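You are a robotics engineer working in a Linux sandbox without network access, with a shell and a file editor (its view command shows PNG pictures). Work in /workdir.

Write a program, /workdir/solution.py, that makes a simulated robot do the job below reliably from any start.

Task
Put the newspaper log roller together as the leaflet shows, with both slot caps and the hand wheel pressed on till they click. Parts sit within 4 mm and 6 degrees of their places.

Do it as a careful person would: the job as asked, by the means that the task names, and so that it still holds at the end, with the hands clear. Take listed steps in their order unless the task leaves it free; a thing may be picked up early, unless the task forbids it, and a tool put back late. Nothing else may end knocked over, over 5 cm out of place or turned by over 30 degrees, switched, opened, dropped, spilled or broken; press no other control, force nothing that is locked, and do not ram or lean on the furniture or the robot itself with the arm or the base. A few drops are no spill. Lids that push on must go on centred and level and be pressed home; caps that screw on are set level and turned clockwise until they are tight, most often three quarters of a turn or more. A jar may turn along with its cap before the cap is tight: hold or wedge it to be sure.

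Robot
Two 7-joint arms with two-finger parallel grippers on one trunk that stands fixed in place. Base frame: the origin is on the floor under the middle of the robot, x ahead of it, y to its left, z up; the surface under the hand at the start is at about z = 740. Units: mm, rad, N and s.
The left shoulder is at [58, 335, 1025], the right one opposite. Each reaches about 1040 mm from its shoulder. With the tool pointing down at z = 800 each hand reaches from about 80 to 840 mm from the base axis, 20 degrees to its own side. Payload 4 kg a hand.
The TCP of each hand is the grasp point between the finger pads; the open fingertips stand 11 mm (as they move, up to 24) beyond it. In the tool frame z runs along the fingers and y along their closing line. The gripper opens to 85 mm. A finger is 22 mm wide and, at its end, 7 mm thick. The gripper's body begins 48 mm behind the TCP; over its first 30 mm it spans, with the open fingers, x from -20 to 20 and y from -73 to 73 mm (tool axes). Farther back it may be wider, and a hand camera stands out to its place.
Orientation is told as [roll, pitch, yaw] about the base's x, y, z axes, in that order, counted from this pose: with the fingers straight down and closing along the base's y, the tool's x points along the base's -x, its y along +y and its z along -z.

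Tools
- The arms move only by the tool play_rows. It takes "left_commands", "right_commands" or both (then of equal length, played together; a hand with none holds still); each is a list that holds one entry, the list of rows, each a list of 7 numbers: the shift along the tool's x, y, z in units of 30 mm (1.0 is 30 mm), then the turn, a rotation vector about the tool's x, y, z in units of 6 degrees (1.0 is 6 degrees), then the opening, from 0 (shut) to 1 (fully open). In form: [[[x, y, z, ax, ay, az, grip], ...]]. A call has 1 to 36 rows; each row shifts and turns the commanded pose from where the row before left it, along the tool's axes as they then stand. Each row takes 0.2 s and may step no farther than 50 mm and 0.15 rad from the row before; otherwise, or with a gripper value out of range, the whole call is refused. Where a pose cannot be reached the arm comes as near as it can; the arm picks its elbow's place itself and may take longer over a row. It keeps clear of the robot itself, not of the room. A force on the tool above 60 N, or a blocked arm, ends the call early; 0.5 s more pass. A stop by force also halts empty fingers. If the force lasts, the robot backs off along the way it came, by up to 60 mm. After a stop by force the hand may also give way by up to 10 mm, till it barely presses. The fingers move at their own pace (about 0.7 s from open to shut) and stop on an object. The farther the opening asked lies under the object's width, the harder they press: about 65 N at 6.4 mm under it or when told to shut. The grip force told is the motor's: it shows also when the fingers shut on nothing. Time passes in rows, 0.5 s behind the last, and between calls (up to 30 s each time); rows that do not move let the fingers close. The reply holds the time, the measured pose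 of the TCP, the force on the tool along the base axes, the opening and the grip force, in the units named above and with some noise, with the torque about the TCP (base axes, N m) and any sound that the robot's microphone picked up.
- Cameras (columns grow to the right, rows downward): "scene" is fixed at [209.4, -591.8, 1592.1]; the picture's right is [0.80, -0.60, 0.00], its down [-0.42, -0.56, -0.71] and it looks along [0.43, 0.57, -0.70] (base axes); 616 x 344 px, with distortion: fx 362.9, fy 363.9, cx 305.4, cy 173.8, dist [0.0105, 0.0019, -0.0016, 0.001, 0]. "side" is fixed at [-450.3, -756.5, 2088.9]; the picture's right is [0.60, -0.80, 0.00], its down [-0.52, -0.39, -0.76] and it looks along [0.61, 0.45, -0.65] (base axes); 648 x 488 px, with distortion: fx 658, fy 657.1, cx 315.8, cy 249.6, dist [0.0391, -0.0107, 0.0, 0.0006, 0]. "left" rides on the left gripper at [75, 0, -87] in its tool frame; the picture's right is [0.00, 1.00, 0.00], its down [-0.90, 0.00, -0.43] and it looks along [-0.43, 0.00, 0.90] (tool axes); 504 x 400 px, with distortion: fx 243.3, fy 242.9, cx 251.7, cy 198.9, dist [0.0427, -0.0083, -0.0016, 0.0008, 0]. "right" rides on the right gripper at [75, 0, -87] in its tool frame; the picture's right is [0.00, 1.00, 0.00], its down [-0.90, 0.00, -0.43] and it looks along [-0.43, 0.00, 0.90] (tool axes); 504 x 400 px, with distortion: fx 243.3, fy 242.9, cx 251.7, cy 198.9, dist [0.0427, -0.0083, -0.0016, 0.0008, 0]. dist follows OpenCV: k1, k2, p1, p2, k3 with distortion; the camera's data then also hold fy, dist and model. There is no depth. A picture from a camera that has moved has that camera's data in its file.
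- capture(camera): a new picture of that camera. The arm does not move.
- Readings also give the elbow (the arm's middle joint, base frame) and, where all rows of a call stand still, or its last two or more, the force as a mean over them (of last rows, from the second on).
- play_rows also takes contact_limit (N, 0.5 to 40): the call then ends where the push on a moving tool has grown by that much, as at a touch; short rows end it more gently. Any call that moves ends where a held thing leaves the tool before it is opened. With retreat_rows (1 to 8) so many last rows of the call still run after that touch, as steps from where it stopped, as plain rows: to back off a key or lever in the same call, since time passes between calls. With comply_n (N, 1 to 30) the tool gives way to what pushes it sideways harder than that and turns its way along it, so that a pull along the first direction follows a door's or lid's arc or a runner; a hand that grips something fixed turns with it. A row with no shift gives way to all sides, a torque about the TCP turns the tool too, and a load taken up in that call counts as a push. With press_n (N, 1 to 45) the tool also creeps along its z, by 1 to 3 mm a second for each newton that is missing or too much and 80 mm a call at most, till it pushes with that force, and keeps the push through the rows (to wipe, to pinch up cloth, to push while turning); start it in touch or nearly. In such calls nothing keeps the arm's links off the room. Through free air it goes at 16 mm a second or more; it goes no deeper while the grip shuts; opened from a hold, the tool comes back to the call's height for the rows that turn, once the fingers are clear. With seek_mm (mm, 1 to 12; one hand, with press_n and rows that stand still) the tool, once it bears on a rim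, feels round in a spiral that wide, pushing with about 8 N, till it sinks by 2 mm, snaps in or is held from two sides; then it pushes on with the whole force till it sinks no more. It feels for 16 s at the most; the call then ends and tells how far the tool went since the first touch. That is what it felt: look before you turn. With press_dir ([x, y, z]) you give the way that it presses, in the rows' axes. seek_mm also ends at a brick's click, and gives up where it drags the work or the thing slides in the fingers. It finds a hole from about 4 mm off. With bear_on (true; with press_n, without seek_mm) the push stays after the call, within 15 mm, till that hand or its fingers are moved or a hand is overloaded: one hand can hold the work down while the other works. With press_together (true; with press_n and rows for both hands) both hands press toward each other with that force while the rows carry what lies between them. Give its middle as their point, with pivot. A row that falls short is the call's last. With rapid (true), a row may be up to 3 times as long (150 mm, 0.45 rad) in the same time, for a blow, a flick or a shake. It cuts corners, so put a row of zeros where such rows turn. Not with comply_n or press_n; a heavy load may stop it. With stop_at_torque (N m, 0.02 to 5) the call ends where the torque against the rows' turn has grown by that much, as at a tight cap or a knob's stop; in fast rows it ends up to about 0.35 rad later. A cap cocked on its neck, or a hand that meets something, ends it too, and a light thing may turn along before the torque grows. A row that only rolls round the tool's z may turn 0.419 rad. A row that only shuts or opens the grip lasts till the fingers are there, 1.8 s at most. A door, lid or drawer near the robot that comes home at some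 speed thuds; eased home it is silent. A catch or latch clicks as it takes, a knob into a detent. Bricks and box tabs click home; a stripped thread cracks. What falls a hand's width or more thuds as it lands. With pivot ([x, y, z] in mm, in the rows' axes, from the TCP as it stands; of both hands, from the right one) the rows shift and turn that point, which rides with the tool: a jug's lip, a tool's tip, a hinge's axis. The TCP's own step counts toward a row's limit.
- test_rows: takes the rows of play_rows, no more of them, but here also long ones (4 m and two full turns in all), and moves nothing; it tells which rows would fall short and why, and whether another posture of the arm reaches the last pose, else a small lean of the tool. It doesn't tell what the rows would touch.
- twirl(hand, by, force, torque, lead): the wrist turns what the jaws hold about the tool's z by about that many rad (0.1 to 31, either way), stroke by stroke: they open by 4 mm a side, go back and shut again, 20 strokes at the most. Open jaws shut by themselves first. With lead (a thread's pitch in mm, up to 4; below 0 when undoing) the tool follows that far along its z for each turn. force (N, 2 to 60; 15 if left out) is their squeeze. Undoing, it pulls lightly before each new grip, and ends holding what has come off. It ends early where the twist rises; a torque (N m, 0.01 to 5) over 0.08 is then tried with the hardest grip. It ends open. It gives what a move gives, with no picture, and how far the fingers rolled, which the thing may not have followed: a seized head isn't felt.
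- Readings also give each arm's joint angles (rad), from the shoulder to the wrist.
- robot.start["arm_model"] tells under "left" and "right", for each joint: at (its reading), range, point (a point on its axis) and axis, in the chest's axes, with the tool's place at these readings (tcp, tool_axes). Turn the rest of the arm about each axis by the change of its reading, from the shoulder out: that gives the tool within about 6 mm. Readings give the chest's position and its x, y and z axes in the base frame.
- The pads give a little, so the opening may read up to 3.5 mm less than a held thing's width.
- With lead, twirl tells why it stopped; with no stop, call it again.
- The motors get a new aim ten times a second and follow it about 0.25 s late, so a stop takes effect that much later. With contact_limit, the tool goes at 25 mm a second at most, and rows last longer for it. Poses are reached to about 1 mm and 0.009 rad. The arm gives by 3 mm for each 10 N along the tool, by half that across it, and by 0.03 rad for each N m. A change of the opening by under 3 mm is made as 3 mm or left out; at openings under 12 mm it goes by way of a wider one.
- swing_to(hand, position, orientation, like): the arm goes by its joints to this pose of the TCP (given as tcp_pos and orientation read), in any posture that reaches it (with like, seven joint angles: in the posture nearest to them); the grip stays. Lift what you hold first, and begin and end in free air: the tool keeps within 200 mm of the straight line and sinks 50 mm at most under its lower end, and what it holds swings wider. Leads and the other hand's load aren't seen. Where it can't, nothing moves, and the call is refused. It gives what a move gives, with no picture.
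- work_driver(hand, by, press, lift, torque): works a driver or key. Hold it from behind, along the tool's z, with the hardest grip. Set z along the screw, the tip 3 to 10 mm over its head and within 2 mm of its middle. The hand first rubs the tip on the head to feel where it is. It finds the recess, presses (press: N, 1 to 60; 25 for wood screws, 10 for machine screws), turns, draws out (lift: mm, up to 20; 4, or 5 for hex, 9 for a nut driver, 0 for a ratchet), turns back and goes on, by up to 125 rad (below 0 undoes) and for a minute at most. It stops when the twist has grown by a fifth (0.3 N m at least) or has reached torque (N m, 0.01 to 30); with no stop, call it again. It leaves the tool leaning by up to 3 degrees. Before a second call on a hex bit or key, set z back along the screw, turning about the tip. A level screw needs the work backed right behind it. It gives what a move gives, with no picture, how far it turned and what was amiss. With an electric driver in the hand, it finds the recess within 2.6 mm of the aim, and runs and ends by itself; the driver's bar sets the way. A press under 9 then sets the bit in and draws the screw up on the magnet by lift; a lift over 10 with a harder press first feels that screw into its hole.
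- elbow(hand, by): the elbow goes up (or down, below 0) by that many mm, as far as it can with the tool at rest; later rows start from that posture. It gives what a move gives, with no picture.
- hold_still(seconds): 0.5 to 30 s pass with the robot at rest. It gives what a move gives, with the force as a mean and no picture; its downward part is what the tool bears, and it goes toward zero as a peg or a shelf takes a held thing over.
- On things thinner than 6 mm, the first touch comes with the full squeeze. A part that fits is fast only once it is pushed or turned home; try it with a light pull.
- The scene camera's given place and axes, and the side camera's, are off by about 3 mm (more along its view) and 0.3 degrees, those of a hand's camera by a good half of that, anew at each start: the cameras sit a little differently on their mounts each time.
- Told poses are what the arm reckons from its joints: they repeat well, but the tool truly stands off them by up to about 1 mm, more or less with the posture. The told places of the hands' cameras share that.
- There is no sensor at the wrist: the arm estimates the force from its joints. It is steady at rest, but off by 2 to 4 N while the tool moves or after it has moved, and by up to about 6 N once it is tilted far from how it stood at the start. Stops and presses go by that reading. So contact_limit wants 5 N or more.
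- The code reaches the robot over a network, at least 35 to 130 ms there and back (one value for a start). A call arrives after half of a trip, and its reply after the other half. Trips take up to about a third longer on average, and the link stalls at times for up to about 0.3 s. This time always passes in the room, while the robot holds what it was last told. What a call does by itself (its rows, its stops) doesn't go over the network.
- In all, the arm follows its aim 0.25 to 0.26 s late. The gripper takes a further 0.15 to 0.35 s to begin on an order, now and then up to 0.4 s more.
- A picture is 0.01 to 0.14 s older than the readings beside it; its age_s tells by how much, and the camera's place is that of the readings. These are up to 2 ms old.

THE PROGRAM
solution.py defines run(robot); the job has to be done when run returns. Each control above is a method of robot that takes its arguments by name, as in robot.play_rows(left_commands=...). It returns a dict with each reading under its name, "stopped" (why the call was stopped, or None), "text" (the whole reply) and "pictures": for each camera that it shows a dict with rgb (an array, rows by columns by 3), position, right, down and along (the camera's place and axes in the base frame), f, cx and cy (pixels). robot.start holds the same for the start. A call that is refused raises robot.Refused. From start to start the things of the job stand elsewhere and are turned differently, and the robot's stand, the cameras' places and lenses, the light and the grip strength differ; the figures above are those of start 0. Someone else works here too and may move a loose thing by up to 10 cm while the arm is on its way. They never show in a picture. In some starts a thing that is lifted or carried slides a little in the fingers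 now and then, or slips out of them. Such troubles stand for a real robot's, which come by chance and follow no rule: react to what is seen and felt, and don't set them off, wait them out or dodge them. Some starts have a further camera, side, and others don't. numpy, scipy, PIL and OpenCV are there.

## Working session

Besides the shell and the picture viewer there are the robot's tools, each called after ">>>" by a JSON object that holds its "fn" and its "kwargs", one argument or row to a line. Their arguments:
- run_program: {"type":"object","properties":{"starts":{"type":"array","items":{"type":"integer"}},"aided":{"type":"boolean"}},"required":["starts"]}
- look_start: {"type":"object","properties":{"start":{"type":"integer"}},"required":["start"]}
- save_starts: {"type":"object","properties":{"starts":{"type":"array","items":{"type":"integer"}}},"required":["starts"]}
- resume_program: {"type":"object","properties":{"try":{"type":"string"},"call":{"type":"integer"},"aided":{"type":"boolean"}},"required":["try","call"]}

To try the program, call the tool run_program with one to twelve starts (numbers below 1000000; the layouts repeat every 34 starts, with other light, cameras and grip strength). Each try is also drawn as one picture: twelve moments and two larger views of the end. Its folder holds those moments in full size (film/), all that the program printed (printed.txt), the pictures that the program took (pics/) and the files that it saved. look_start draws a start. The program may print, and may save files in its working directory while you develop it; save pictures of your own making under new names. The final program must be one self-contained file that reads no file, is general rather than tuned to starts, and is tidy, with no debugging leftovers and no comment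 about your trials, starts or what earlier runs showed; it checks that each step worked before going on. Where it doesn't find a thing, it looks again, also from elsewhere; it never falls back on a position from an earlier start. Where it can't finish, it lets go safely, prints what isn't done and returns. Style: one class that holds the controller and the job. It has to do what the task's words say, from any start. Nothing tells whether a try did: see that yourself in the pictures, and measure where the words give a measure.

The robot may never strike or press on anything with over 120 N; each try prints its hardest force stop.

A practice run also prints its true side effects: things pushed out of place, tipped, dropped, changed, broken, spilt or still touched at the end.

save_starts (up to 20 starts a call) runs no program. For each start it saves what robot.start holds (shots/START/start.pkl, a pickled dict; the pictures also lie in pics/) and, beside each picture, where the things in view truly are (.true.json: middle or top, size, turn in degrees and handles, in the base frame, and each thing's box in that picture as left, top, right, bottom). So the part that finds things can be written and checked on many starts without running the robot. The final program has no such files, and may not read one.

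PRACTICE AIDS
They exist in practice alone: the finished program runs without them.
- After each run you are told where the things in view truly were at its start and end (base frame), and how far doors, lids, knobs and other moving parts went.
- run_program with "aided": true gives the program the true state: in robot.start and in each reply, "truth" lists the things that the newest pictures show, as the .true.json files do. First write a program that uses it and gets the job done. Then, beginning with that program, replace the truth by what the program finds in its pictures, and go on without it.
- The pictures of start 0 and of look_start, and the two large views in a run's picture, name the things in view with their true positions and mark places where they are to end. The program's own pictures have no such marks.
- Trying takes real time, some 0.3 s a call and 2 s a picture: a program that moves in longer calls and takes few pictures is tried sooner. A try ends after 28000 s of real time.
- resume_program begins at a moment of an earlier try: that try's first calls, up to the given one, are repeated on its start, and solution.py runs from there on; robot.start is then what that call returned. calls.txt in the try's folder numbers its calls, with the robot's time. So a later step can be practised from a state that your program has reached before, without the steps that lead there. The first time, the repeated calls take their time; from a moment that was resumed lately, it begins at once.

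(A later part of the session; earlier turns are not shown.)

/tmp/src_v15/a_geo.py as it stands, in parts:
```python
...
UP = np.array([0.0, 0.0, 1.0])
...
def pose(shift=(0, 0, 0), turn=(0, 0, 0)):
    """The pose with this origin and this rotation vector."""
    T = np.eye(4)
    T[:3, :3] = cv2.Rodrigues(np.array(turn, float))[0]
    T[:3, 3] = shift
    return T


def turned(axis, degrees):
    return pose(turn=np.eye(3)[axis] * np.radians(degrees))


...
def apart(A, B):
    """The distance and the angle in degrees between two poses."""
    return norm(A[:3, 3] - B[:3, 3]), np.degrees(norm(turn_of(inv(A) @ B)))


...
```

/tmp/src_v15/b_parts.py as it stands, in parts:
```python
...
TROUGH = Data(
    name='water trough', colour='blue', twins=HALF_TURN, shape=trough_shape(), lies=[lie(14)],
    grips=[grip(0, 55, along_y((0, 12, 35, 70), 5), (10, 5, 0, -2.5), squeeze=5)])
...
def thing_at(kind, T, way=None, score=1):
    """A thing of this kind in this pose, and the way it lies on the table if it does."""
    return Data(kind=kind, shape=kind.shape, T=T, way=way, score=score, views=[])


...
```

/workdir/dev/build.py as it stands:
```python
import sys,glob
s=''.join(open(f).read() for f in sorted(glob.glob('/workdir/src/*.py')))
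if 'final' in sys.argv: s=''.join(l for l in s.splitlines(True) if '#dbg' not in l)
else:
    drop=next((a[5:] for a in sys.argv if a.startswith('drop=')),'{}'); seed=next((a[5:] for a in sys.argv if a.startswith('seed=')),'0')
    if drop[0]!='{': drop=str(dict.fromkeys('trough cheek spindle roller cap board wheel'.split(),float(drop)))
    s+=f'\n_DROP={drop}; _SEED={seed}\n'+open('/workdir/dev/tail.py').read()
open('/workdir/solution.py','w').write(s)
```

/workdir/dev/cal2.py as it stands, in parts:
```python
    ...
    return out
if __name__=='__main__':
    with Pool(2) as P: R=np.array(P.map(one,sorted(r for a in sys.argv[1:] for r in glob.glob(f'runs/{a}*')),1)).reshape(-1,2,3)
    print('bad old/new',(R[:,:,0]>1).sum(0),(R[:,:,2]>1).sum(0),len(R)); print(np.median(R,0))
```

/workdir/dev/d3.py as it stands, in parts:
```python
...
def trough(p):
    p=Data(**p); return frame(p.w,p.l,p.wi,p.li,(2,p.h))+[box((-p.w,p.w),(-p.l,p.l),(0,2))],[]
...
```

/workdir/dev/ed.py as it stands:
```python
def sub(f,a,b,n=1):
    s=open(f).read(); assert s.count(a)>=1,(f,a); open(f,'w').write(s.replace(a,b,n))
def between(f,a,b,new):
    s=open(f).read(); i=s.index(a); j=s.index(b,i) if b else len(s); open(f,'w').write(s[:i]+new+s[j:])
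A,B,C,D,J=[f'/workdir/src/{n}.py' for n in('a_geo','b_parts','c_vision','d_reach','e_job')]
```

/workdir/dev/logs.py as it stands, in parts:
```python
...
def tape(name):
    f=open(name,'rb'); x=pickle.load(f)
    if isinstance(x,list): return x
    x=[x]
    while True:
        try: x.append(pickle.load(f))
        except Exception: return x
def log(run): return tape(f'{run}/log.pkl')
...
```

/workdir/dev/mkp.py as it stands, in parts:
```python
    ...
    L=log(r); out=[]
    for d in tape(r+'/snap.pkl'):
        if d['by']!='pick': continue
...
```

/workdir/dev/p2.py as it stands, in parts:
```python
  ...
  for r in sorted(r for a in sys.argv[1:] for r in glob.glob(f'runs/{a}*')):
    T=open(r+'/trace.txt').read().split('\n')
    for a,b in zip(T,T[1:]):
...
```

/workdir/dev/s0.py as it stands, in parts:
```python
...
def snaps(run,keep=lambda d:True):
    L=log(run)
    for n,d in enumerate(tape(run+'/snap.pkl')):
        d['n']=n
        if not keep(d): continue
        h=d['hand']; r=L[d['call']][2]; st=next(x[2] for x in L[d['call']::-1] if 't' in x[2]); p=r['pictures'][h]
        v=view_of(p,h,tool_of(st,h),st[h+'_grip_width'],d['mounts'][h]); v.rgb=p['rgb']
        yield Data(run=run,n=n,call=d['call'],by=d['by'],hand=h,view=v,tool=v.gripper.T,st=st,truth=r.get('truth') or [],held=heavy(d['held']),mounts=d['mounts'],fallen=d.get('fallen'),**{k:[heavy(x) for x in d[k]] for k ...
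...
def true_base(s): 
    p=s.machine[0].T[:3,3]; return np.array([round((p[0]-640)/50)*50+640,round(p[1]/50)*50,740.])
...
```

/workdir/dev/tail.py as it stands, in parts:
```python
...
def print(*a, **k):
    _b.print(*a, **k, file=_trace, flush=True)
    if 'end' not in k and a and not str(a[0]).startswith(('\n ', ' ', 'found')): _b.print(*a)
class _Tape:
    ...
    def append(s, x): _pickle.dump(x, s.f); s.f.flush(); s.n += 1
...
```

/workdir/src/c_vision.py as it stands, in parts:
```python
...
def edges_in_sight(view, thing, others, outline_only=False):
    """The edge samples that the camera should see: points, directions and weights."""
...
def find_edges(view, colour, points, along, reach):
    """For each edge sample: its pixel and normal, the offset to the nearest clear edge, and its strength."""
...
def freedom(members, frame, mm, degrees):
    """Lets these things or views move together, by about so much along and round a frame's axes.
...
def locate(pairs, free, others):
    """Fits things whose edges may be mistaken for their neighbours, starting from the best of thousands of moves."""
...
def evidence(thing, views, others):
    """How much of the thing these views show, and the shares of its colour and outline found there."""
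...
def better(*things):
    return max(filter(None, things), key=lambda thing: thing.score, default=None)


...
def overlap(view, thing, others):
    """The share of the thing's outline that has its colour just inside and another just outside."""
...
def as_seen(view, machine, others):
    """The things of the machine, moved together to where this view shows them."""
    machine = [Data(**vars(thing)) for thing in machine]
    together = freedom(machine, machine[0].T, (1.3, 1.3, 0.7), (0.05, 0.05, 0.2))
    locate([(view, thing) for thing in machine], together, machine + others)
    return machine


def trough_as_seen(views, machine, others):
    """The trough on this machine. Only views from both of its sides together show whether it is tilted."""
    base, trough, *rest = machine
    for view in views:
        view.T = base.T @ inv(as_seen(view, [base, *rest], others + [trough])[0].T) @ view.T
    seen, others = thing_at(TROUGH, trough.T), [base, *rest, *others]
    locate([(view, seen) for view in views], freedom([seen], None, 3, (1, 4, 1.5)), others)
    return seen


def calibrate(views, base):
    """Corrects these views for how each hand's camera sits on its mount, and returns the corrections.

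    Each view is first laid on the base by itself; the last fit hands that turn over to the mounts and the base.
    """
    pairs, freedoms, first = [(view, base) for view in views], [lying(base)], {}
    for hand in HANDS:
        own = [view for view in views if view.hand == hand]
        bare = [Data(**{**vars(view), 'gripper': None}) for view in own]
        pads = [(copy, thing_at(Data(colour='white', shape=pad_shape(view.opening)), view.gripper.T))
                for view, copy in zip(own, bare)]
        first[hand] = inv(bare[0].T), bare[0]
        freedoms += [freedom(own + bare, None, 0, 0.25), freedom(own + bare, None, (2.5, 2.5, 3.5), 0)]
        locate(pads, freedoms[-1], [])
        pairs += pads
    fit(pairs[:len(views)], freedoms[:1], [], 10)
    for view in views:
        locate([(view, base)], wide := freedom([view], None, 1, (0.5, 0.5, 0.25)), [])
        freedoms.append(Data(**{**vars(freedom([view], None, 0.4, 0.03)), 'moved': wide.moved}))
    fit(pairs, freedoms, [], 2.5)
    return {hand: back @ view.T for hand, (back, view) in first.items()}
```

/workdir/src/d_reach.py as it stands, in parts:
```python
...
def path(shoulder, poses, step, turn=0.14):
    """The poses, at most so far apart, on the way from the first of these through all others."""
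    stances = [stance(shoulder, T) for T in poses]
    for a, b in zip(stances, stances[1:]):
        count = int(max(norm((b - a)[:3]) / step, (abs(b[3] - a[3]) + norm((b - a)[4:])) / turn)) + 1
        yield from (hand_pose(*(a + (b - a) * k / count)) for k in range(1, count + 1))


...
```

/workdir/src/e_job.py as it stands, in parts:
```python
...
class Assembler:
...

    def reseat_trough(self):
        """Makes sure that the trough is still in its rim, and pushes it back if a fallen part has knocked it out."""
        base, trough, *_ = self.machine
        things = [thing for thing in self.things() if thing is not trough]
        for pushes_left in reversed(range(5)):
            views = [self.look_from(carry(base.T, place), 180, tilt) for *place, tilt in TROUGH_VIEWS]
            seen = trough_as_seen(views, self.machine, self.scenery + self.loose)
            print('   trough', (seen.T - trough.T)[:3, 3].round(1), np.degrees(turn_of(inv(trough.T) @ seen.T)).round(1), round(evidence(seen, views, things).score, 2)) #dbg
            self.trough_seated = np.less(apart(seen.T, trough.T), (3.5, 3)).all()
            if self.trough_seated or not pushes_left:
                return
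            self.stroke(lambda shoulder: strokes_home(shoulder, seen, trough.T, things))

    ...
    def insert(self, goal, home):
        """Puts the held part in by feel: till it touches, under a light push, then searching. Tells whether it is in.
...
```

>>> {"fn": "run_program", "kwargs": {
  "starts": [207,209,211,212,213,214],
  "aided": true
}}

```text
start 207: the program ran to its end; ended at 591 s after 320 calls; force stops 0; side effects: none; picture: runs/049_start207/film.png
truly, at the start (base frame, mm): side cheek middle [719.0, 362.0, 808.0], turned -113.0 degrees; side cheek middle [699.0, 315.0, 808.0], turned -113.0 degrees; water trough middle [442.0, 239.0, 754.0], turned 60.0 degrees; feed board middle [572.0, 446.0, 746.0], turned 173.0 degrees; winding spindle middle [659.0, -178.0, 759.0], turned -100.0 degrees; pressure roller middle [637.0, -231.0, 764.0], turned -100.0 degrees; slot cap middle [782.0, 180.0, 748.0], turned 85.0 degrees; slot cap middle [763.0, 558.0, 748.0], turned -177.0 degrees; hand wheel middle [562.0, -330.0, 772.0], turned -27.0 degrees; shaft rest middle [642.0, -204.0, 752.0], turned -100.0 degrees; wheel rest middle [558.0, -337.0, 749.0], turned -117.0 degrees
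truly, at the end (base frame, mm): side cheek middle [640.0, 162.0, 818.0], turned -90.0 degrees; side cheek middle [640.0, -62.0, 818.0], turned -90.0 degrees; water trough middle [640.0, 50.0, 772.0], turned 90.0 degrees; feed board middle [580.0, 50.0, 809.0], turned 90.0 degrees; winding spindle middle [640.0, 36.0, 820.0], turned -180.0 degrees; pressure roller middle [640.0, 50.0, 846.0], turned 0.0 degrees; slot cap middle [640.0, -62.0, 876.0], turned 90.0 degrees; slot cap middle [640.0, 163.0, 876.0], turned 90.0 degrees; hand wheel middle [640.0, -101.0, 820.0], turned 0.0 degrees; wheel rest middle [559.0, -337.0, 749.0], turned -117.0 degrees
The log roller is put together.
cpu 56.2 calls 321 pictures 73 MB 230

start 209: the program ran to its end; ended at 503 s after 284 calls; force stops 0; side effects: none; picture: runs/049_start209/film.png
truly, at the start (base frame, mm): side cheek middle [666.0, 366.0, 808.0], turned -118.0 degrees; side cheek middle [642.0, 320.0, 808.0], turned -118.0 degrees; water trough middle [824.0, 113.0, 754.0], turned 95.0 degrees; feed board middle [543.0, 519.0, 746.0], turned -74.0 degrees; winding spindle middle [683.0, -166.0, 759.0], turned -104.0 degrees; pressure roller middle [656.0, -217.0, 764.0], turned -104.0 degrees; slot cap middle [775.0, 278.0, 748.0], turned 91.0 degrees; slot cap middle [482.0, 157.0, 748.0], turned -40.0 degrees; hand wheel middle [619.0, -325.0, 772.0], turned -24.0 degrees; shaft rest middle [663.0, -190.0, 752.0], turned -104.0 degrees; wheel rest middle [616.0, -331.0, 749.0], turned -114.0 degrees; cheek holder middle [654.0, 343.0, 753.0], turned -118.0 degrees
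truly, at the end (base frame, mm): side cheek middle [690.0, 162.0, 818.0], turned -90.0 degrees; side cheek middle [690.0, -62.0, 818.0], turned -90.0 degrees; water trough middle [690.0, 51.0, 772.0], turned 90.0 degrees; feed board middle [630.0, 50.0, 809.0], turned 90.0 degrees; winding spindle middle [690.0, 37.0, 820.0], turned 180.0 degrees; pressure roller middle [689.0, 49.0, 846.0], turned 0.0 degrees; slot cap middle [690.0, 162.0, 876.0], turned 90.0 degrees; slot cap middle [690.0, -62.0, 876.0], turned -90.0 degrees; hand wheel middle [690.0, -100.0, 820.0], turned 0.0 degrees
The log roller is put together.
cpu 52.8 calls 285 pictures 64 MB 230

start 211: the program ran to its end; ended at 569 s after 316 calls; force stops 0; side effects: none; picture: runs/049_start211/film.png
truly, at the start (base frame, mm): side cheek middle [769.0, 529.0, 808.0], turned -102.0 degrees; side cheek middle [759.0, 478.0, 808.0], turned -102.0 degrees; water trough middle [553.0, 284.0, 754.0], turned -175.0 degrees; feed board middle [656.0, 392.0, 746.0], turned -6.0 degrees; winding spindle middle [549.0, -113.0, 759.0], turned -81.0 degrees; pressure roller middle [545.0, -170.0, 764.0], turned -81.0 degrees; slot cap middle [603.0, 487.0, 748.0], turned -134.0 degrees; slot cap middle [626.0, 608.0, 748.0], turned 111.0 degrees; hand wheel middle [529.0, -305.0, 772.0], turned 28.0 degrees; cheek holder middle [764.0, 504.0, 753.0], turned -102.0 degrees; shaft rest middle [541.0, -143.0, 752.0], turned -81.0 degrees
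truly, at the end (base frame, mm): side cheek middle [640.0, 212.0, 818.0], turned -90.0 degrees; side cheek middle [640.0, -12.0, 818.0], turned -90.0 degrees; water trough middle [640.0, 100.0, 772.0], turned 90.0 degrees; feed board middle [580.0, 100.0, 809.0], turned -90.0 degrees; winding spindle middle [640.0, 86.0, 820.0], turned -180.0 degrees; pressure roller middle [640.0, 99.0, 847.0], turned 0.0 degrees; slot cap middle [640.0, -12.0, 876.0], turned -90.0 degrees; slot cap middle [640.0, 212.0, 876.0], turned 90.0 degrees; hand wheel middle [640.0, -51.0, 820.0], turned 0.0 degrees; wheel rest middle [533.0, -310.0, 749.0], turned -61.0 degrees
the slot cap is no longer where it was; looking again
The log roller is put together.
cpu 48.8 calls 317 pictures 75 MB 231

start 212: the program ran to its end; ended at 511 s after 270 calls; force stops 0; side effects: none; picture: runs/049_start212/film.png
truly, at the start (base frame, mm): side cheek middle [646.0, 525.0, 808.0], turned -86.0 degrees; side cheek middle [649.0, 473.0, 808.0], turned -86.0 degrees; water trough middle [458.0, 279.0, 754.0], turned -150.0 degrees; feed board middle [631.0, 389.0, 746.0], turned 0.0 degrees; winding spindle middle [656.0, -105.0, 759.0], turned -82.0 degrees; pressure roller middle [651.0, -162.0, 764.0], turned -82.0 degrees; slot cap middle [771.0, 318.0, 748.0], turned 19.0 degrees; slot cap middle [532.0, 530.0, 748.0], turned 81.0 degrees; hand wheel middle [551.0, -282.0, 772.0], turned -9.0 degrees; shaft rest middle [647.0, -134.0, 752.0], turned -82.0 degrees; wheel rest middle [550.0, -289.0, 749.0], turned -99.0 degrees
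truly, at the end (base frame, mm): side cheek middle [640.0, 212.0, 818.0], turned -90.0 degrees; side cheek middle [640.0, -12.0, 818.0], turned -90.0 degrees; water trough middle [640.0, 101.0, 772.0], turned 90.0 degrees; feed board middle [580.0, 100.0, 809.0], turned -90.0 degrees; winding spindle middle [640.0, 86.0, 820.0], turned 180.0 degrees; pressure roller middle [639.0, 100.0, 846.0], turned 0.0 degrees; slot cap middle [640.0, -12.0, 876.0], turned 90.0 degrees; slot cap middle [640.0, 212.0, 876.0], turned 90.0 degrees; hand wheel middle [640.0, -51.0, 820.0], turned 0.0 degrees; cheek holder middle [648.0, 499.0, 753.0], turned -86.0 degrees
The log roller is put together.
cpu 47.3 calls 271 pictures 59 MB 231

start 213: the program ran to its end; ended at 793 s after 412 calls; force stops 0; side effects: none; picture: runs/049_start213/film.png
truly, at the start (base frame, mm): side cheek middle [691.0, 362.0, 808.0], turned -84.0 degrees; side cheek middle [696.0, 310.0, 808.0], turned -84.0 degrees; water trough middle [454.0, -69.0, 754.0], turned 70.0 degrees; feed board middle [355.0, 114.0, 746.0], turned 94.0 degrees; winding spindle middle [546.0, -327.0, 759.0], turned -96.0 degrees; pressure roller middle [528.0, -381.0, 764.0], turned -96.0 degrees; slot cap middle [465.0, 347.0, 748.0], turned 14.0 degrees; slot cap middle [697.0, 241.0, 748.0], turned -19.0 degrees; hand wheel middle [735.0, -419.0, 772.0], turned -4.0 degrees; shaft rest middle [531.0, -353.0, 752.0], turned -96.0 degrees; wheel rest middle [735.0, -426.0, 749.0], turned -93.0 degrees
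truly, at the end (base frame, mm): side cheek middle [640.0, 12.0, 818.0], turned -90.0 degrees; side cheek middle [640.0, -212.0, 818.0], turned -90.0 degrees; water trough middle [640.0, -99.0, 772.0], turned 90.0 degrees; feed board middle [580.0, -99.0, 809.0], turned 90.0 degrees; winding spindle middle [640.0, -114.0, 820.0], turned -180.0 degrees; pressure roller middle [640.0, -100.0, 846.0], turned 0.0 degrees; slot cap middle [640.0, -212.0, 876.0], turned -90.0 degrees; slot cap middle [640.0, 12.0, 876.0], turned -90.0 degrees; hand wheel middle [640.0, -251.0, 820.0], turned 0.0 degrees; shaft rest middle [531.0, -354.0, 752.0], turned -96.0 degrees
the water trough has left the fingers; looking again
the slot cap is no longer where it was; looking again
the feed board has left the fingers; looking again
The log roller is put together.
cpu 58.4 calls 413 pictures 109 MB 239

start 214: the program ran to its end; ended at 529 s after 291 calls; force stops 0; side effects: none; picture: runs/049_start214/film.png
truly, at the start (base frame, mm): side cheek middle [734.0, 444.0, 808.0], turned -76.0 degrees; side cheek middle [746.0, 394.0, 808.0], turned -76.0 degrees; water trough middle [499.0, 172.0, 754.0], turned -169.0 degrees; feed board middle [508.0, 431.0, 746.0], turned 11.0 degrees; winding spindle middle [709.0, -217.0, 759.0], turned -96.0 degrees; pressure roller middle [690.0, -272.0, 764.0], turned -96.0 degrees; slot cap middle [518.0, -82.0, 748.0], turned -113.0 degrees; slot cap middle [504.0, 264.0, 748.0], turned 90.0 degrees; hand wheel middle [738.0, -397.0, 772.0], turned 30.0 degrees; shaft rest middle [693.0, -244.0, 752.0], turned -96.0 degrees
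truly, at the end (base frame, mm): side cheek middle [690.0, 112.0, 818.0], turned -90.0 degrees; side cheek middle [690.0, -112.0, 818.0], turned -90.0 degrees; water trough middle [690.0, 0.0, 772.0], turned 90.0 degrees; feed board middle [630.0, 0.0, 809.0], turned -90.0 degrees; winding spindle middle [691.0, -13.0, 820.0], turned 180.0 degrees; pressure roller middle [690.0, 0.0, 846.0], turned 0.0 degrees; slot cap middle [690.0, -112.0, 876.0], turned -90.0 degrees; slot cap middle [690.0, 112.0, 876.0], turned 90.0 degrees; hand wheel middle [691.0, -150.0, 820.0], turned 0.0 degrees
The log roller is put together.
cpu 51.7 calls 292 pictures 61 MB 230
```

```bash
cd /workdir && export OMP_NUM_THREADS=1 OPENBLAS_NUM_THREADS=1; cat > dev/tr5.py <<'E'
import sys,glob,re; sys.path.insert(0,'dev')
from logs import *
for run in sorted(r for a in sys.argv[1:] for r in glob.glob(f'runs/{a}*')):
    D=tape(run+'/snap.pkl'); L=log(run); p=D[-1]['machine'][0]['T'][:3,3]; b=np.array([round((p[0]-640)/50)*50+640,round(p[1]/50)*50,772.])
    T=[[((np.array(t['centre'])-b).astype(int).tolist(),t.get('tilt',0),t['yaw']%180-90) for t in L[d['call']][2].get('truth') or [] if 'trough' in t['name']] for d in D if d['by'] in('reseat_trough','<listcomp>') and len(d['machine'])==8][1::2]
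    print(run,b)
    for l in open(run+'/trace.txt'):
        if re.match(r'   (ASKEW|stroke|down|across)',l): print('  ',l.strip())
        if '   trough [' in l: print('  ',l[l.index('trough ['):].strip(),'  TRUE',T.pop(0) if T else '?')
E
python3 dev/tr5.py 049
```

```text
runs/049_start207 [640.  50. 772.]
   ASKEW [ 5.3 -0.8  0. ] [0.  0.  0.8]
   trough [ 2.9 -0.8  7. ] [-0.   1.5  0.1] 0.32   TRUE [([6, 0, 3], 7, 0.0)]
   stroke left [686.  47. 813.] [-0.06  0.   -1.  ] [-4.5 -0.  -0. ]
   down [-0.  -0.1 -0.6] [0.3, -1.5, 0.7] False
   across [-4.8 -0.7 -1.1] [1.3, 1.3, -0.6] False
   trough [2.1 0.6 5.4] [-0.2 -5.8  0.6] 0.84   TRUE [([2, 0, 3], 6, 1.0)]
   stroke left [683.  41. 814.] [-0.06  0.   -1.  ] [-5.5 -0.  -0. ]
   down [-1.5  1.3 -2.7] [0.1, 0.8, 1.7] False
   across [-6.9  0.8 -2.1] [0.1, -0.3, -1.4] False
   trough [-0.5 -0.4  1.3] [-0.1 -0.5  0. ] 0.88   TRUE [([0, 0, 0], 0, 0.0)]
runs/049_start209 [690.  50. 772.]
   ASKEW [-3.7 -0.5  0. ] [0.  0.  0.1]
   trough [-2.9  0.3  2.2] [ 0.2  3.3 -0.5] 0.72   TRUE [([-4, 1, 3], 7, 0.0)]
   stroke left [644.  41. 812.] [ 0.3   0.   -0.96] [ 5.8  0.  -0. ]
   down [ 0.  -0.2  0.2] [0.7, 0.2, 1.7] False
   across [ 5.   0.1 -0.8] [1.1, 0.2, 0.8] False
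   trough [ 1.   0.3 -0.1] [-0.  -1.8  0.1] 0.88   TRUE [([0, 1, 0], 0, 0.0)]
runs/049_start211 [640. 100. 772.]
   ASKEW [ 3.5 -0.8  0. ] [ 0.   0.  -0.6]
   trough [ 3.8 -1.3  4.8] [-0.2 -6.2 -0.6] 0.76   TRUE [([4, 0, 3], 6, -1.0)]
   stroke left [685. 106. 814.] [-0.06  0.   -1.  ] [-7.3 -0.  -0. ]
   down [-2.1  0.2 -2.7] [-0.3, -1.0, 0.5] False
   across [-9.6  0.  -2.5] [-0.1, 0.9, -0.8] False
   trough [-0.3 -1.1  1.9] [ 0.3 -0.6  0.1] 0.8   TRUE [([0, 0, 0], 0, 0.0)]
runs/049_start212 [640. 100. 772.]
   ASKEW [-5.7 -1.1  0. ] [ 0.   0.  -0.5]
   trough [-4.4  0.2  2.3] [ 1.   2.9 -0.5] 0.63   TRUE [([-5, 1, 3], 7, -1.0)]
   stroke left [592.  94. 812.] [ 0.3   0.   -0.96] [ 7.1 -0.  -0. ]
   down [1.  0.2 0.6] [-2.2, -0.3, -0.5] False
   across [ 7.6 -0.1  0.9] [-3.3, -2.4, 0.6] False
   trough [ 0.1  0.5 -0.8] [ 0.2 -0.5  0.2] 0.84   TRUE [([0, 1, 0], 0, 0.0)]
runs/049_start213 [ 640. -100.  772.]
   ASKEW [4.5 1.1 0. ] [ 0.   0.  -2.9]
   trough [ 2.9 -1.1  5.4] [ 0.3 -4.7 -2.7] 0.81   TRUE [([3, 0, 5], 5, -3.0)]
   stroke right [686. -61. 815.] [-0.06  0.15 -0.99] [-6.  0. -0.]
   down [-0.6  0.7 -0.5] [0.1, -1.1, 1.5] False
   across [-6.7  0.9 -0.4] [0.7, -1.0, 0.3] False
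   trough [ 0.3  0.4 -0.4] [-0.1 -2.5 -0.3] 0.83   TRUE [([0, 1, 0], 0, 0.0)]
   trough [-0.5  0.7 -0.3] [ 0.4 -0.5 -0.1] 0.9   TRUE [([0, 1, 0], 0, 0.0)]
runs/049_start214 [690.   0. 772.]
   ASKEW [ 4.5 -0.5  0. ] [ 0.   0.  -1.5]
   trough [ 4.5 -0.6  1.3] [-0.  -4.7 -1.8] 0.79   TRUE [([5, 0, 3], 6, -2.0)]
   stroke left [734.  20. 810.] [ 0.06 -0.1  -0.99] [-7.7 -0.  -0. ]
   down [ 0.   0.4 -0.5] [1.5, 0.5, -0.2] False
   across [-6.9  0.3 -0.2] [0.6, -0.4, -1.0] False
   trough [ 0.7 -0.7  0.2] [-0.  -3.1 -0.6] 0.87   TRUE [([1, 0, 3], 6, -1.0)]
   stroke left [730.  26. 808.] [ 0.06 -0.05 -1.  ] [-3.5 -0.  -0. ]
   down [-0.5  0.1 -0.1] [1.1, -0.9, 0.8] False
   across [-3.2 -0.4  0.5] [2.0, -1.0, -0.2] False
   trough [0.3 0.4 0.3] [ 0.  -0.5  0.1] 0.87   TRUE [([0, 0, 0], 0, 0.0)]
```

```bash
cd /workdir && export OMP_NUM_THREADS=1 OPENBLAS_NUM_THREADS=1; cat > dev/tr6.py <<'E'
from s0 import *
from multiprocessing import Pool
def inl(t,vs,others):
    a=b=0
    for v in vs:
        P,A_,w=edges_in_sight(v,t,others); _,_,off,st=find_edges(v,'blue',P,A_,2.5)
        a+=(w*np.clip((st-2.5)/6,0,1)*np.clip(1.5-np.abs(off),0,1)).sum(); b+=w.sum()
    return a/b
def one(run):
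    S=[s for s in snaps(run,lambda d:d['by'] in('reseat_trough','<listcomp>') and len(d['machine'])==8)]; out=[]
    for a,b in zip(S[::2],S[1::2]):
        base,trough,*rest=a.machine; vs=[a.view,b.view]; oth=a.scenery+a.loose
        for v in vs: v.T=base.T@inv(as_seen(v,[base,*rest],oth+[trough])[0].T)@v.T
        oth=[base,*rest,*oth]; tb=true_base(a)+UP*32
        tr=[((np.array(t['centre'])-tb).astype(int).tolist(),t.get('tilt',0),t['yaw']%180-90) for t in b.truth if 'trough' in t['name']]
        row=[]
        for side in (0,1,-1):
            t=thing_at(TROUGH,trough.T@pose((4*side,0,3*abs(side)))@turned(1,-6*side))
            locate([(v,t) for v in vs],freedom([t],None,(1+1.5*abs(side),1.2,.3),(.2,.4,1.2)),oth)
            row.append(f"{(t.T-trough.T)[:2,3]} {evidence(t,vs,oth).score:.2f} {inl(t,vs,oth):.2f} {np.mean([overlap(v,t,oth) for v in vs]):.2f}")
        out.append(f"{run[5:]} {str(tr):28}"+' | '.join(r.ljust(28) for r in row))
    return '\n'.join(out)
if __name__=='__main__':
    with Pool(2) as P: print('\n'.join(P.map(one,sorted(r for a in sys.argv[1:] for r in glob.glob(f'runs/{a}*')))))
E
python3 dev/tr6.py 049
```

```text
049_start207 [([6, 0, 3], 7, 0.0)]       [ 1.9 -0.6] 0.38 0.58 0.56   | [ 5.3 -0.5] 0.82 0.83 0.78   | [0.4 0.2] 0.32 0.47 0.35    
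049_start207 [([2, 0, 3], 6, 1.0)]       [1.1 0.1] 0.63 0.63 0.88     | [ 2.3 -0.1] 0.89 0.72 0.85   | [-1.1  0.5] 0.44 0.58 0.51  
049_start207 [([0, 0, 0], 0, 0.0)]       [-0.5 -0.2] 0.82 0.75 0.90   | [-1.3  0.6] 0.82 0.65 0.77   | [ 0.7 -0.3] 0.76 0.56 0.63  
049_start209 [([-4, 1, 3], 7, 0.0)]      [-1.8  0.5] 0.61 0.68 0.77   | [ 0.  -0.3] 0.40 0.57 0.47   | [-3.8  0.5] 0.85 0.74 0.89  
049_start209 [([0, 1, 0], 0, 0.0)]       [0.4 0.4] 0.88 0.68 0.89     | [ 0.9 -0.6] 0.74 0.56 0.65   | [1.7 0.2] 0.79 0.49 0.57    
049_start211 [([4, 0, 3], 6, -1.0)]      [ 2.6 -0.2] 0.67 0.63 0.80   | [3.9 0. ] 0.75 0.66 0.75     | [0.2 0.9] 0.38 0.55 0.36    
049_start211 [([0, 0, 0], 0, 0.0)]       [-0.1  0.4] 0.81 0.70 0.83   | [1.2 1.1] 0.60 0.61 0.59     | [0.1 0.2] 0.81 0.60 0.59    
049_start212 [([-5, 1, 3], 7, -1.0)]     [-3.1  0.4] 0.62 0.70 0.71   | [-1.7  0.3] 0.48 0.57 0.24   | [-5.4  0.4] 0.84 0.73 0.72  
049_start212 [([0, 1, 0], 0, 0.0)]       [-0.1  0.3] 0.86 0.80 0.90   | [1.1 1.4] 0.62 0.66 0.59     | [-0.4  0.1] 0.77 0.62 0.62  
049_start213 [([3, 0, 5], 5, -3.0)]      [1.4 0.9] 0.61 0.51 0.77     | [3.1 0.3] 0.78 0.68 0.77     | [-0.7  0.9] 0.36 0.53 0.40  
049_start213 [([0, 1, 0], 0, 0.0)]       [-0.4  0.4] 0.84 0.75 0.93   | [ 1.2 -1. ] 0.60 0.52 0.44   | [0.4 0.4] 0.76 0.47 0.81    
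049_start213 [([0, 1, 0], 0, 0.0)]       [-0.5  0.4] 0.91 0.78 0.96   | [ 1.1 -0.7] 0.60 0.52 0.63   | [-2.3  0.1] 0.55 0.55 0.69  
049_start214 [([5, 0, 3], 6, -2.0)]      [ 2.9 -0.3] 0.61 0.60 0.78   | [ 4.7 -0.2] 0.79 0.66 0.78   | [1.  0.9] 0.30 0.51 0.43    
049_start214 [([1, 0, 3], 6, -1.0)]      [-0.3 -0.5] 0.74 0.68 0.88   | [ 0.8 -0.4] 0.87 0.73 0.91   | [-2.2  0.7] 0.53 0.59 0.47  
049_start214 [([0, 0, 0], 0, 0.0)]       [0.2 0.1] 0.85 0.62 0.96     | [ 0.4 -0.2] 0.89 0.57 0.68   | [2.2 0.5] 0.72 0.48 0.69    
```

```bash
cd /workdir && export OMP_NUM_THREADS=1 OPENBLAS_NUM_THREADS=1; python3 - <<'E'
import sys; sys.path.insert(0,'dev')
from ed import *
between(C,'def trough_as_seen(','def calibrate(','''def trough_as_seen(views, machine, others):
    """The trough as views from both sides show it: down in its rim, or riding on the rim's far or near side."""
    base, trough, *rest = machine
    for view in views:
        view.T = base.T @ inv(as_seen(view, [base, *rest], others + [trough])[0].T) @ view.T
    others, options = [base, *rest, *others], []
    for side in (0, 1, -1):
        seen = thing_at(TROUGH, trough.T @ pose((4 * side, 0, 3 * abs(side))) @ turned(1, -6 * side))
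        play = freedom([seen], None, (2.5 if side else 1, 1.2, 0.3), (0.2, 0.4, 1.2))
        locate([(view, seen) for view in views], play, others)
        seen.score = evidence(seen, views, others).score + np.mean([overlap(view, seen, others) for view in views]) / 2
        options.append(seen)
    return better(*options)


''')
sub(J,"np.less(apart(seen.T, trough.T), (3.5, 3)).all()","np.less(apart(seen.T, trough.T), (2.6, 3)).all()")
sub(J,"round(evidence(seen, views, things).score, 2)) #dbg","round(seen.score, 2)) #dbg")
E
cp -r src /tmp/src_v16; python3 dev/build.py drop="{'askew':.5,'hboard':.8}" seed=2; python3 -c "import solution"
```

```text
(no output)
```

>>> {"fn": "run_program", "kwargs": {
  "starts": [215,216,217,218,219,220,221,222,223,224],
  "aided": true
}}

```text
start 215: the program ran to its end; ended at 568 s after 307 calls; force stops 0; side effects: none; picture: runs/050_start215/film.png
truly, at the start (base frame, mm): side cheek middle [723.0, 485.0, 808.0], turned -68.0 degrees; side cheek middle [742.0, 437.0, 808.0], turned -68.0 degrees; water trough middle [598.0, 262.0, 754.0], turned 14.0 degrees; feed board middle [656.0, 348.0, 746.0], turned -2.0 degrees; winding spindle middle [597.0, -147.0, 759.0], turned -96.0 degrees; pressure roller middle [579.0, -202.0, 764.0], turned -96.0 degrees; slot cap middle [435.0, 52.0, 748.0], turned 176.0 degrees; slot cap middle [621.0, 469.0, 748.0], turned -44.0 degrees; hand wheel middle [694.0, -288.0, 772.0], turned 23.0 degrees; shaft rest middle [582.0, -174.0, 752.0], turned -96.0 degrees; wheel rest middle [696.0, -294.0, 749.0], turned -67.0 degrees; cheek holder middle [733.0, 461.0, 753.0], turned -68.0 degrees
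truly, at the end (base frame, mm): side cheek middle [640.0, 162.0, 818.0], turned -90.0 degrees; side cheek middle [640.0, -62.0, 818.0], turned -90.0 degrees; water trough middle [640.0, 49.0, 772.0], turned -90.0 degrees; feed board middle [580.0, 50.0, 809.0], turned -90.0 degrees; winding spindle middle [640.0, 36.0, 820.0], turned 180.0 degrees; pressure roller middle [639.0, 50.0, 846.0], turned 0.0 degrees; slot cap middle [640.0, -62.0, 876.0], turned 90.0 degrees; slot cap middle [640.0, 162.0, 876.0], turned -90.0 degrees; hand wheel middle [640.0, -101.0, 820.0], turned 0.0 degrees
the slot cap is no longer where it was; looking again
The log roller is put together.
cpu 48.4 calls 308 pictures 76 MB 231

start 216: the program ran to its end; ended at 838 s after 428 calls; force stops 0; side effects: none; picture: runs/050_start216/film.png
truly, at the start (base frame, mm): side cheek middle [734.0, 427.0, 808.0], turned -108.0 degrees; side cheek middle [719.0, 378.0, 808.0], turned -108.0 degrees; water trough middle [759.0, 104.0, 754.0], turned -94.0 degrees; feed board middle [581.0, 430.0, 746.0], turned -112.0 degrees; winding spindle middle [589.0, -219.0, 759.0], turned -84.0 degrees; pressure roller middle [582.0, -276.0, 764.0], turned -84.0 degrees; slot cap middle [665.0, 256.0, 748.0], turned -160.0 degrees; slot cap middle [434.0, 351.0, 748.0], turned 153.0 degrees; hand wheel middle [674.0, -386.0, 772.0], turned 28.0 degrees; shaft rest middle [579.0, -248.0, 752.0], turned -84.0 degrees; cheek holder middle [727.0, 403.0, 753.0], turned -108.0 degrees
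truly, at the end (base frame, mm): side cheek middle [640.0, 112.0, 818.0], turned -90.0 degrees; side cheek middle [640.0, -112.0, 818.0], turned -90.0 degrees; water trough middle [640.0, 0.0, 772.0], turned -90.0 degrees; feed board middle [580.0, 1.0, 809.0], turned 90.0 degrees; winding spindle middle [640.0, -14.0, 820.0], turned -180.0 degrees; pressure roller middle [640.0, 0.0, 846.0], turned 0.0 degrees; slot cap middle [640.0, -112.0, 876.0], turned -90.0 degrees; slot cap middle [640.0, 112.0, 876.0], turned 90.0 degrees; hand wheel middle [641.0, -151.0, 820.0], turned 0.0 degrees
the water trough has left the fingers; looking again
the winding spindle has left the fingers; looking again
the feed board has left the fingers; looking again
The log roller is put together.
cpu 129.0 calls 429 pictures 114 MB 281

start 217: the program ran to its end; ended at 666 s after 348 calls; force stops 0; side effects: none; picture: runs/050_start217/film.png
truly, at the start (base frame, mm): side cheek middle [703.0, 381.0, 808.0], turned -82.0 degrees; side cheek middle [710.0, 329.0, 808.0], turned -82.0 degrees; water trough middle [686.0, 191.0, 754.0], turned -14.0 degrees; feed board middle [810.0, 360.0, 746.0], turned -81.0 degrees; winding spindle middle [647.0, -260.0, 759.0], turned -104.0 degrees; pressure roller middle [621.0, -312.0, 764.0], turned -104.0 degrees; slot cap middle [541.0, 63.0, 748.0], turned 36.0 degrees; slot cap middle [548.0, 349.0, 748.0], turned 112.0 degrees; hand wheel middle [629.0, -445.0, 772.0], turned 1.0 degrees; shaft rest middle [628.0, -284.0, 752.0], turned -104.0 degrees; cheek holder middle [706.0, 355.0, 753.0], turned -82.0 degrees; wheel rest middle [629.0, -452.0, 749.0], turned -89.0 degrees
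truly, at the end (base frame, mm): 
the feed board has left the fingers; looking again
The log roller is put together.
cpu 162.0 calls 349 pictures 87 MB 268

start 218: the program ran to its end; ended at 542 s after 285 calls; force stops 0; side effects: none; picture: runs/050_start218/film.png
truly, at the start (base frame, mm): side cheek middle [811.0, 423.0, 808.0], turned -84.0 degrees; side cheek middle [816.0, 372.0, 808.0], turned -84.0 degrees; water trough middle [575.0, 223.0, 754.0], turned 179.0 degrees; feed board middle [510.0, 507.0, 746.0], turned -8.0 degrees; winding spindle middle [615.0, -220.0, 759.0], turned -102.0 degrees; pressure roller middle [591.0, -272.0, 764.0], turned -102.0 degrees; slot cap middle [758.0, 160.0, 748.0], turned 142.0 degrees; slot cap middle [616.0, 351.0, 748.0], turned 11.0 degrees; hand wheel middle [617.0, -416.0, 772.0], turned -10.0 degrees; shaft rest middle [597.0, -244.0, 752.0], turned -102.0 degrees
truly, at the end (base frame, mm): side cheek middle [640.0, 112.0, 818.0], turned -90.0 degrees; side cheek middle [640.0, -112.0, 818.0], turned -90.0 degrees; water trough middle [639.0, 0.0, 772.0], turned 90.0 degrees; feed board middle [580.0, 0.0, 809.0], turned -90.0 degrees; winding spindle middle [640.0, -14.0, 820.0], turned -180.0 degrees; pressure roller middle [640.0, 0.0, 846.0], turned 0.0 degrees; slot cap middle [640.0, -112.0, 876.0], turned 90.0 degrees; slot cap middle [640.0, 112.0, 876.0], turned 90.0 degrees; hand wheel middle [641.0, -151.0, 820.0], turned 0.0 degrees; wheel rest middle [617.0, -423.0, 749.0], turned -100.0 degrees
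The log roller is put together.
cpu 53.9 calls 286 pictures 61 MB 234

start 219: the program ran to its end; ended at 760 s after 393 calls; force stops 0; side effects: none; picture: runs/050_start219/film.png
truly, at the start (base frame, mm): side cheek middle [729.0, 466.0, 808.0], turned -90.0 degrees; side cheek middle [729.0, 414.0, 808.0], turned -90.0 degrees; water trough middle [852.0, 394.0, 754.0], turned -85.0 degrees; feed board middle [679.0, 316.0, 746.0], turned -26.0 degrees; winding spindle middle [684.0, -155.0, 759.0], turned -81.0 degrees; pressure roller middle [679.0, -212.0, 764.0], turned -81.0 degrees; slot cap middle [594.0, 449.0, 748.0], turned 58.0 degrees; slot cap middle [559.0, 521.0, 748.0], turned -112.0 degrees; hand wheel middle [590.0, -342.0, 772.0], turned -18.0 degrees; cheek holder middle [729.0, 440.0, 753.0], turned -90.0 degrees; shaft rest middle [675.0, -184.0, 752.0], turned -81.0 degrees
truly, at the end (base frame, mm): 
the winding spindle does not sit right; looking again
the feed board has left the fingers; looking again
The log roller is put together.
cpu 96.2 calls 394 pictures 100 MB 274

start 220: the program ran to its end; ended at 749 s after 382 calls; force stops 0; side effects: none; picture: runs/050_start220/film.png
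truly, at the start (base frame, mm): side cheek middle [560.0, 458.0, 808.0], turned -60.0 degrees; side cheek middle [586.0, 413.0, 808.0], turned -60.0 degrees; water trough middle [649.0, 205.0, 754.0], turned -5.0 degrees; feed board middle [412.0, 218.0, 746.0], turned 102.0 degrees; winding spindle middle [691.0, -246.0, 759.0], turned -90.0 degrees; pressure roller middle [678.0, -302.0, 764.0], turned -90.0 degrees; slot cap middle [639.0, 293.0, 748.0], turned -69.0 degrees; slot cap middle [797.0, 101.0, 748.0], turned -167.0 degrees; hand wheel middle [627.0, -394.0, 772.0], turned -3.0 degrees; cheek holder middle [573.0, 435.0, 753.0], turned -60.0 degrees; shaft rest middle [678.0, -274.0, 752.0], turned -90.0 degrees
truly, at the end (base frame, mm): side cheek middle [640.0, 112.0, 818.0], turned -90.0 degrees; side cheek middle [640.0, -112.0, 818.0], turned -90.0 degrees; water trough middle [640.0, 0.0, 772.0], turned -90.0 degrees; feed board middle [580.0, 1.0, 809.0], turned 90.0 degrees; winding spindle middle [640.0, -14.0, 820.0], turned -180.0 degrees; pressure roller middle [640.0, -1.0, 846.0], turned 0.0 degrees; slot cap middle [640.0, -112.0, 876.0], turned -90.0 degrees; slot cap middle [640.0, 112.0, 876.0], turned -90.0 degrees; hand wheel middle [640.0, -151.0, 820.0], turned 0.0 degrees; cheek holder middle [573.0, 435.0, 753.0], turned -60.0 degrees; wheel rest middle [628.0, -401.0, 749.0], turned -92.0 degrees
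the feed board has left the fingers; looking again
the feed board is no longer where it was; looking again
The log roller is put together.
cpu 165.1 calls 383 pictures 97 MB 269

start 221: the program ran to its end; ended at 715 s after 353 calls; force stops 0; side effects: none; picture: runs/050_start221/film.png
truly, at the start (base frame, mm): side cheek middle [555.0, 449.0, 808.0], turned -67.0 degrees; side cheek middle [575.0, 401.0, 808.0], turned -67.0 degrees; water trough middle [756.0, 158.0, 754.0], turned 93.0 degrees; feed board middle [451.0, 284.0, 746.0], turned 22.0 degrees; winding spindle middle [609.0, -220.0, 759.0], turned -97.0 degrees; pressure roller middle [589.0, -274.0, 764.0], turned -97.0 degrees; slot cap middle [476.0, -8.0, 748.0], turned 135.0 degrees; slot cap middle [821.0, 293.0, 748.0], turned -128.0 degrees; hand wheel middle [701.0, -385.0, 772.0], turned 0.0 degrees; shaft rest middle [592.0, -246.0, 752.0], turned -97.0 degrees; cheek holder middle [565.0, 425.0, 753.0], turned -67.0 degrees
truly, at the end (base frame, mm): side cheek middle [640.0, 112.0, 818.0], turned -90.0 degrees; side cheek middle [640.0, -112.0, 818.0], turned -90.0 degrees; water trough middle [641.0, 0.0, 772.0], turned 90.0 degrees; feed board middle [580.0, 0.0, 809.0], turned -90.0 degrees; winding spindle middle [640.0, -13.0, 820.0], turned -180.0 degrees; pressure roller middle [640.0, 1.0, 846.0], turned 0.0 degrees; slot cap middle [640.0, -112.0, 876.0], turned 90.0 degrees; slot cap middle [640.0, 112.0, 876.0], turned -90.0 degrees; hand wheel middle [641.0, -150.0, 820.0], turned 0.0 degrees; cheek holder middle [565.0, 425.0, 753.0], turned -67.0 degrees
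the feed board has left the fingers; looking again
The log roller is put together.
cpu 255.7 calls 354 pictures 88 MB 268

start 222: the program ran to its end; ended at 786 s after 388 calls; force stops 0; side effects: none; picture: runs/050_start222/film.png
truly, at the start (base frame, mm): side cheek middle [610.0, 353.0, 808.0], turned -71.0 degrees; side cheek middle [627.0, 304.0, 808.0], turned -71.0 degrees; water trough middle [413.0, -48.0, 754.0], turned 115.0 degrees; feed board middle [429.0, 191.0, 746.0], turned 108.0 degrees; winding spindle middle [652.0, -324.0, 759.0], turned -94.0 degrees; pressure roller middle [635.0, -379.0, 764.0], turned -94.0 degrees; slot cap middle [777.0, 286.0, 748.0], turned -38.0 degrees; slot cap middle [721.0, 102.0, 748.0], turned -81.0 degrees; hand wheel middle [550.0, -469.0, 772.0], turned 36.0 degrees; cheek holder middle [619.0, 328.0, 753.0], turned -71.0 degrees; shaft rest middle [637.0, -351.0, 752.0], turned -94.0 degrees; wheel rest middle [554.0, -475.0, 749.0], turned -54.0 degrees
truly, at the end (base frame, mm): side cheek middle [640.0, 12.0, 818.0], turned -90.0 degrees; side cheek middle [640.0, -212.0, 818.0], turned -90.0 degrees; water trough middle [640.0, -100.0, 772.0], turned 90.0 degrees; feed board middle [580.0, -99.0, 809.0], turned 90.0 degrees; winding spindle middle [640.0, -114.0, 820.0], turned -180.0 degrees; pressure roller middle [640.0, -100.0, 846.0], turned 0.0 degrees; slot cap middle [640.0, 12.0, 876.0], turned -90.0 degrees; slot cap middle [640.0, -212.0, 876.0], turned -90.0 degrees; hand wheel middle [641.0, -251.0, 820.0], turned 0.0 degrees; wheel rest middle [555.0, -474.0, 749.0], turned -54.0 degrees
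the feed board has left the fingers; looking again
the left hand did not arrive (None); looking again
the left hand did not arrive (stopped in row 4 (left hand): the arm was blocked; the commanded pose is now the measured one); looking again
the left hand did not arrive (stopped in row 5 (left hand): the arm was blocked; the commanded pose is now the measured one); looking again
the left hand did not arrive (stopped in row 6 (left hand): the arm was blocked; the commanded pose is now the measured one); looking again
the feed board has left the fingers; looking again
The log roller is put together.
cpu 88.8 calls 389 pictures 100 MB 277

start 223: the program ran to its end; ended at 761 s after 413 calls; force stops 0; side effects: none; picture: runs/050_start223/film.png
truly, at the start (base frame, mm): side cheek middle [703.0, 412.0, 808.0], turned -84.0 degrees; side cheek middle [708.0, 361.0, 808.0], turned -84.0 degrees; water trough middle [590.0, 184.0, 754.0], turned 28.0 degrees; feed board middle [656.0, 524.0, 746.0], turned 157.0 degrees; winding spindle middle [693.0, -198.0, 759.0], turned -93.0 degrees; pressure roller middle [677.0, -253.0, 764.0], turned -93.0 degrees; slot cap middle [452.0, 348.0, 748.0], turned 64.0 degrees; slot cap middle [759.0, 278.0, 748.0], turned 161.0 degrees; hand wheel middle [805.0, -375.0, 772.0], turned 7.0 degrees; shaft rest middle [678.0, -225.0, 752.0], turned -93.0 degrees
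truly, at the end (base frame, mm): side cheek middle [690.0, 112.0, 818.0], turned -90.0 degrees; side cheek middle [690.0, -112.0, 818.0], turned -90.0 degrees; water trough middle [690.0, 0.0, 772.0], turned -90.0 degrees; feed board middle [630.0, 0.0, 809.0], turned 90.0 degrees; winding spindle middle [690.0, -14.0, 820.0], turned 180.0 degrees; pressure roller middle [689.0, -1.0, 846.0], turned 0.0 degrees; slot cap middle [690.0, 112.0, 876.0], turned 90.0 degrees; slot cap middle [690.0, -112.0, 876.0], turned 90.0 degrees; hand wheel middle [689.0, -151.0, 820.0], turned 180.0 degrees
the hand wheel has left the fingers; looking again
the hand wheel does not sit right; looking again
The log roller is put together.
cpu 71.7 calls 414 pictures 105 MB 307

start 224: the program ran to its end; ended at 755 s after 378 calls; force stops 0; side effects: none; picture: runs/050_start224/film.png
truly, at the start (base frame, mm): side cheek middle [835.0, 456.0, 808.0], turned -111.0 degrees; side cheek middle [817.0, 408.0, 808.0], turned -111.0 degrees; water trough middle [421.0, 115.0, 754.0], turned 49.0 degrees; feed board middle [455.0, 489.0, 746.0], turned 54.0 degrees; winding spindle middle [588.0, -157.0, 759.0], turned -80.0 degrees; pressure roller middle [585.0, -215.0, 764.0], turned -80.0 degrees; slot cap middle [584.0, 257.0, 748.0], turned -135.0 degrees; slot cap middle [457.0, 248.0, 748.0], turned -178.0 degrees; hand wheel middle [561.0, -352.0, 772.0], turned -23.0 degrees; shaft rest middle [580.0, -187.0, 752.0], turned -80.0 degrees; wheel rest middle [558.0, -359.0, 749.0], turned -113.0 degrees
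truly, at the end (base frame, mm): side cheek middle [640.0, 162.0, 818.0], turned -90.0 degrees; side cheek middle [640.0, -62.0, 818.0], turned -90.0 degrees; water trough middle [640.0, 50.0, 772.0], turned 90.0 degrees; feed board middle [580.0, 50.0, 809.0], turned -90.0 degrees; winding spindle middle [640.0, 36.0, 820.0], turned -180.0 degrees; pressure roller middle [640.0, 50.0, 846.0], turned 0.0 degrees; slot cap middle [640.0, 162.0, 876.0], turned -90.0 degrees; slot cap middle [640.0, -62.0, 876.0], turned 90.0 degrees; hand wheel middle [640.0, -101.0, 820.0], turned 0.0 degrees; wheel rest middle [558.0, -359.0, 749.0], turned -113.0 degrees
the feed board has left the fingers; looking again
the left hand did not arrive (None); looking again
the feed board has left the fingers; looking again
The log roller is put together.
cpu 120.2 calls 379 pictures 99 MB 289
```

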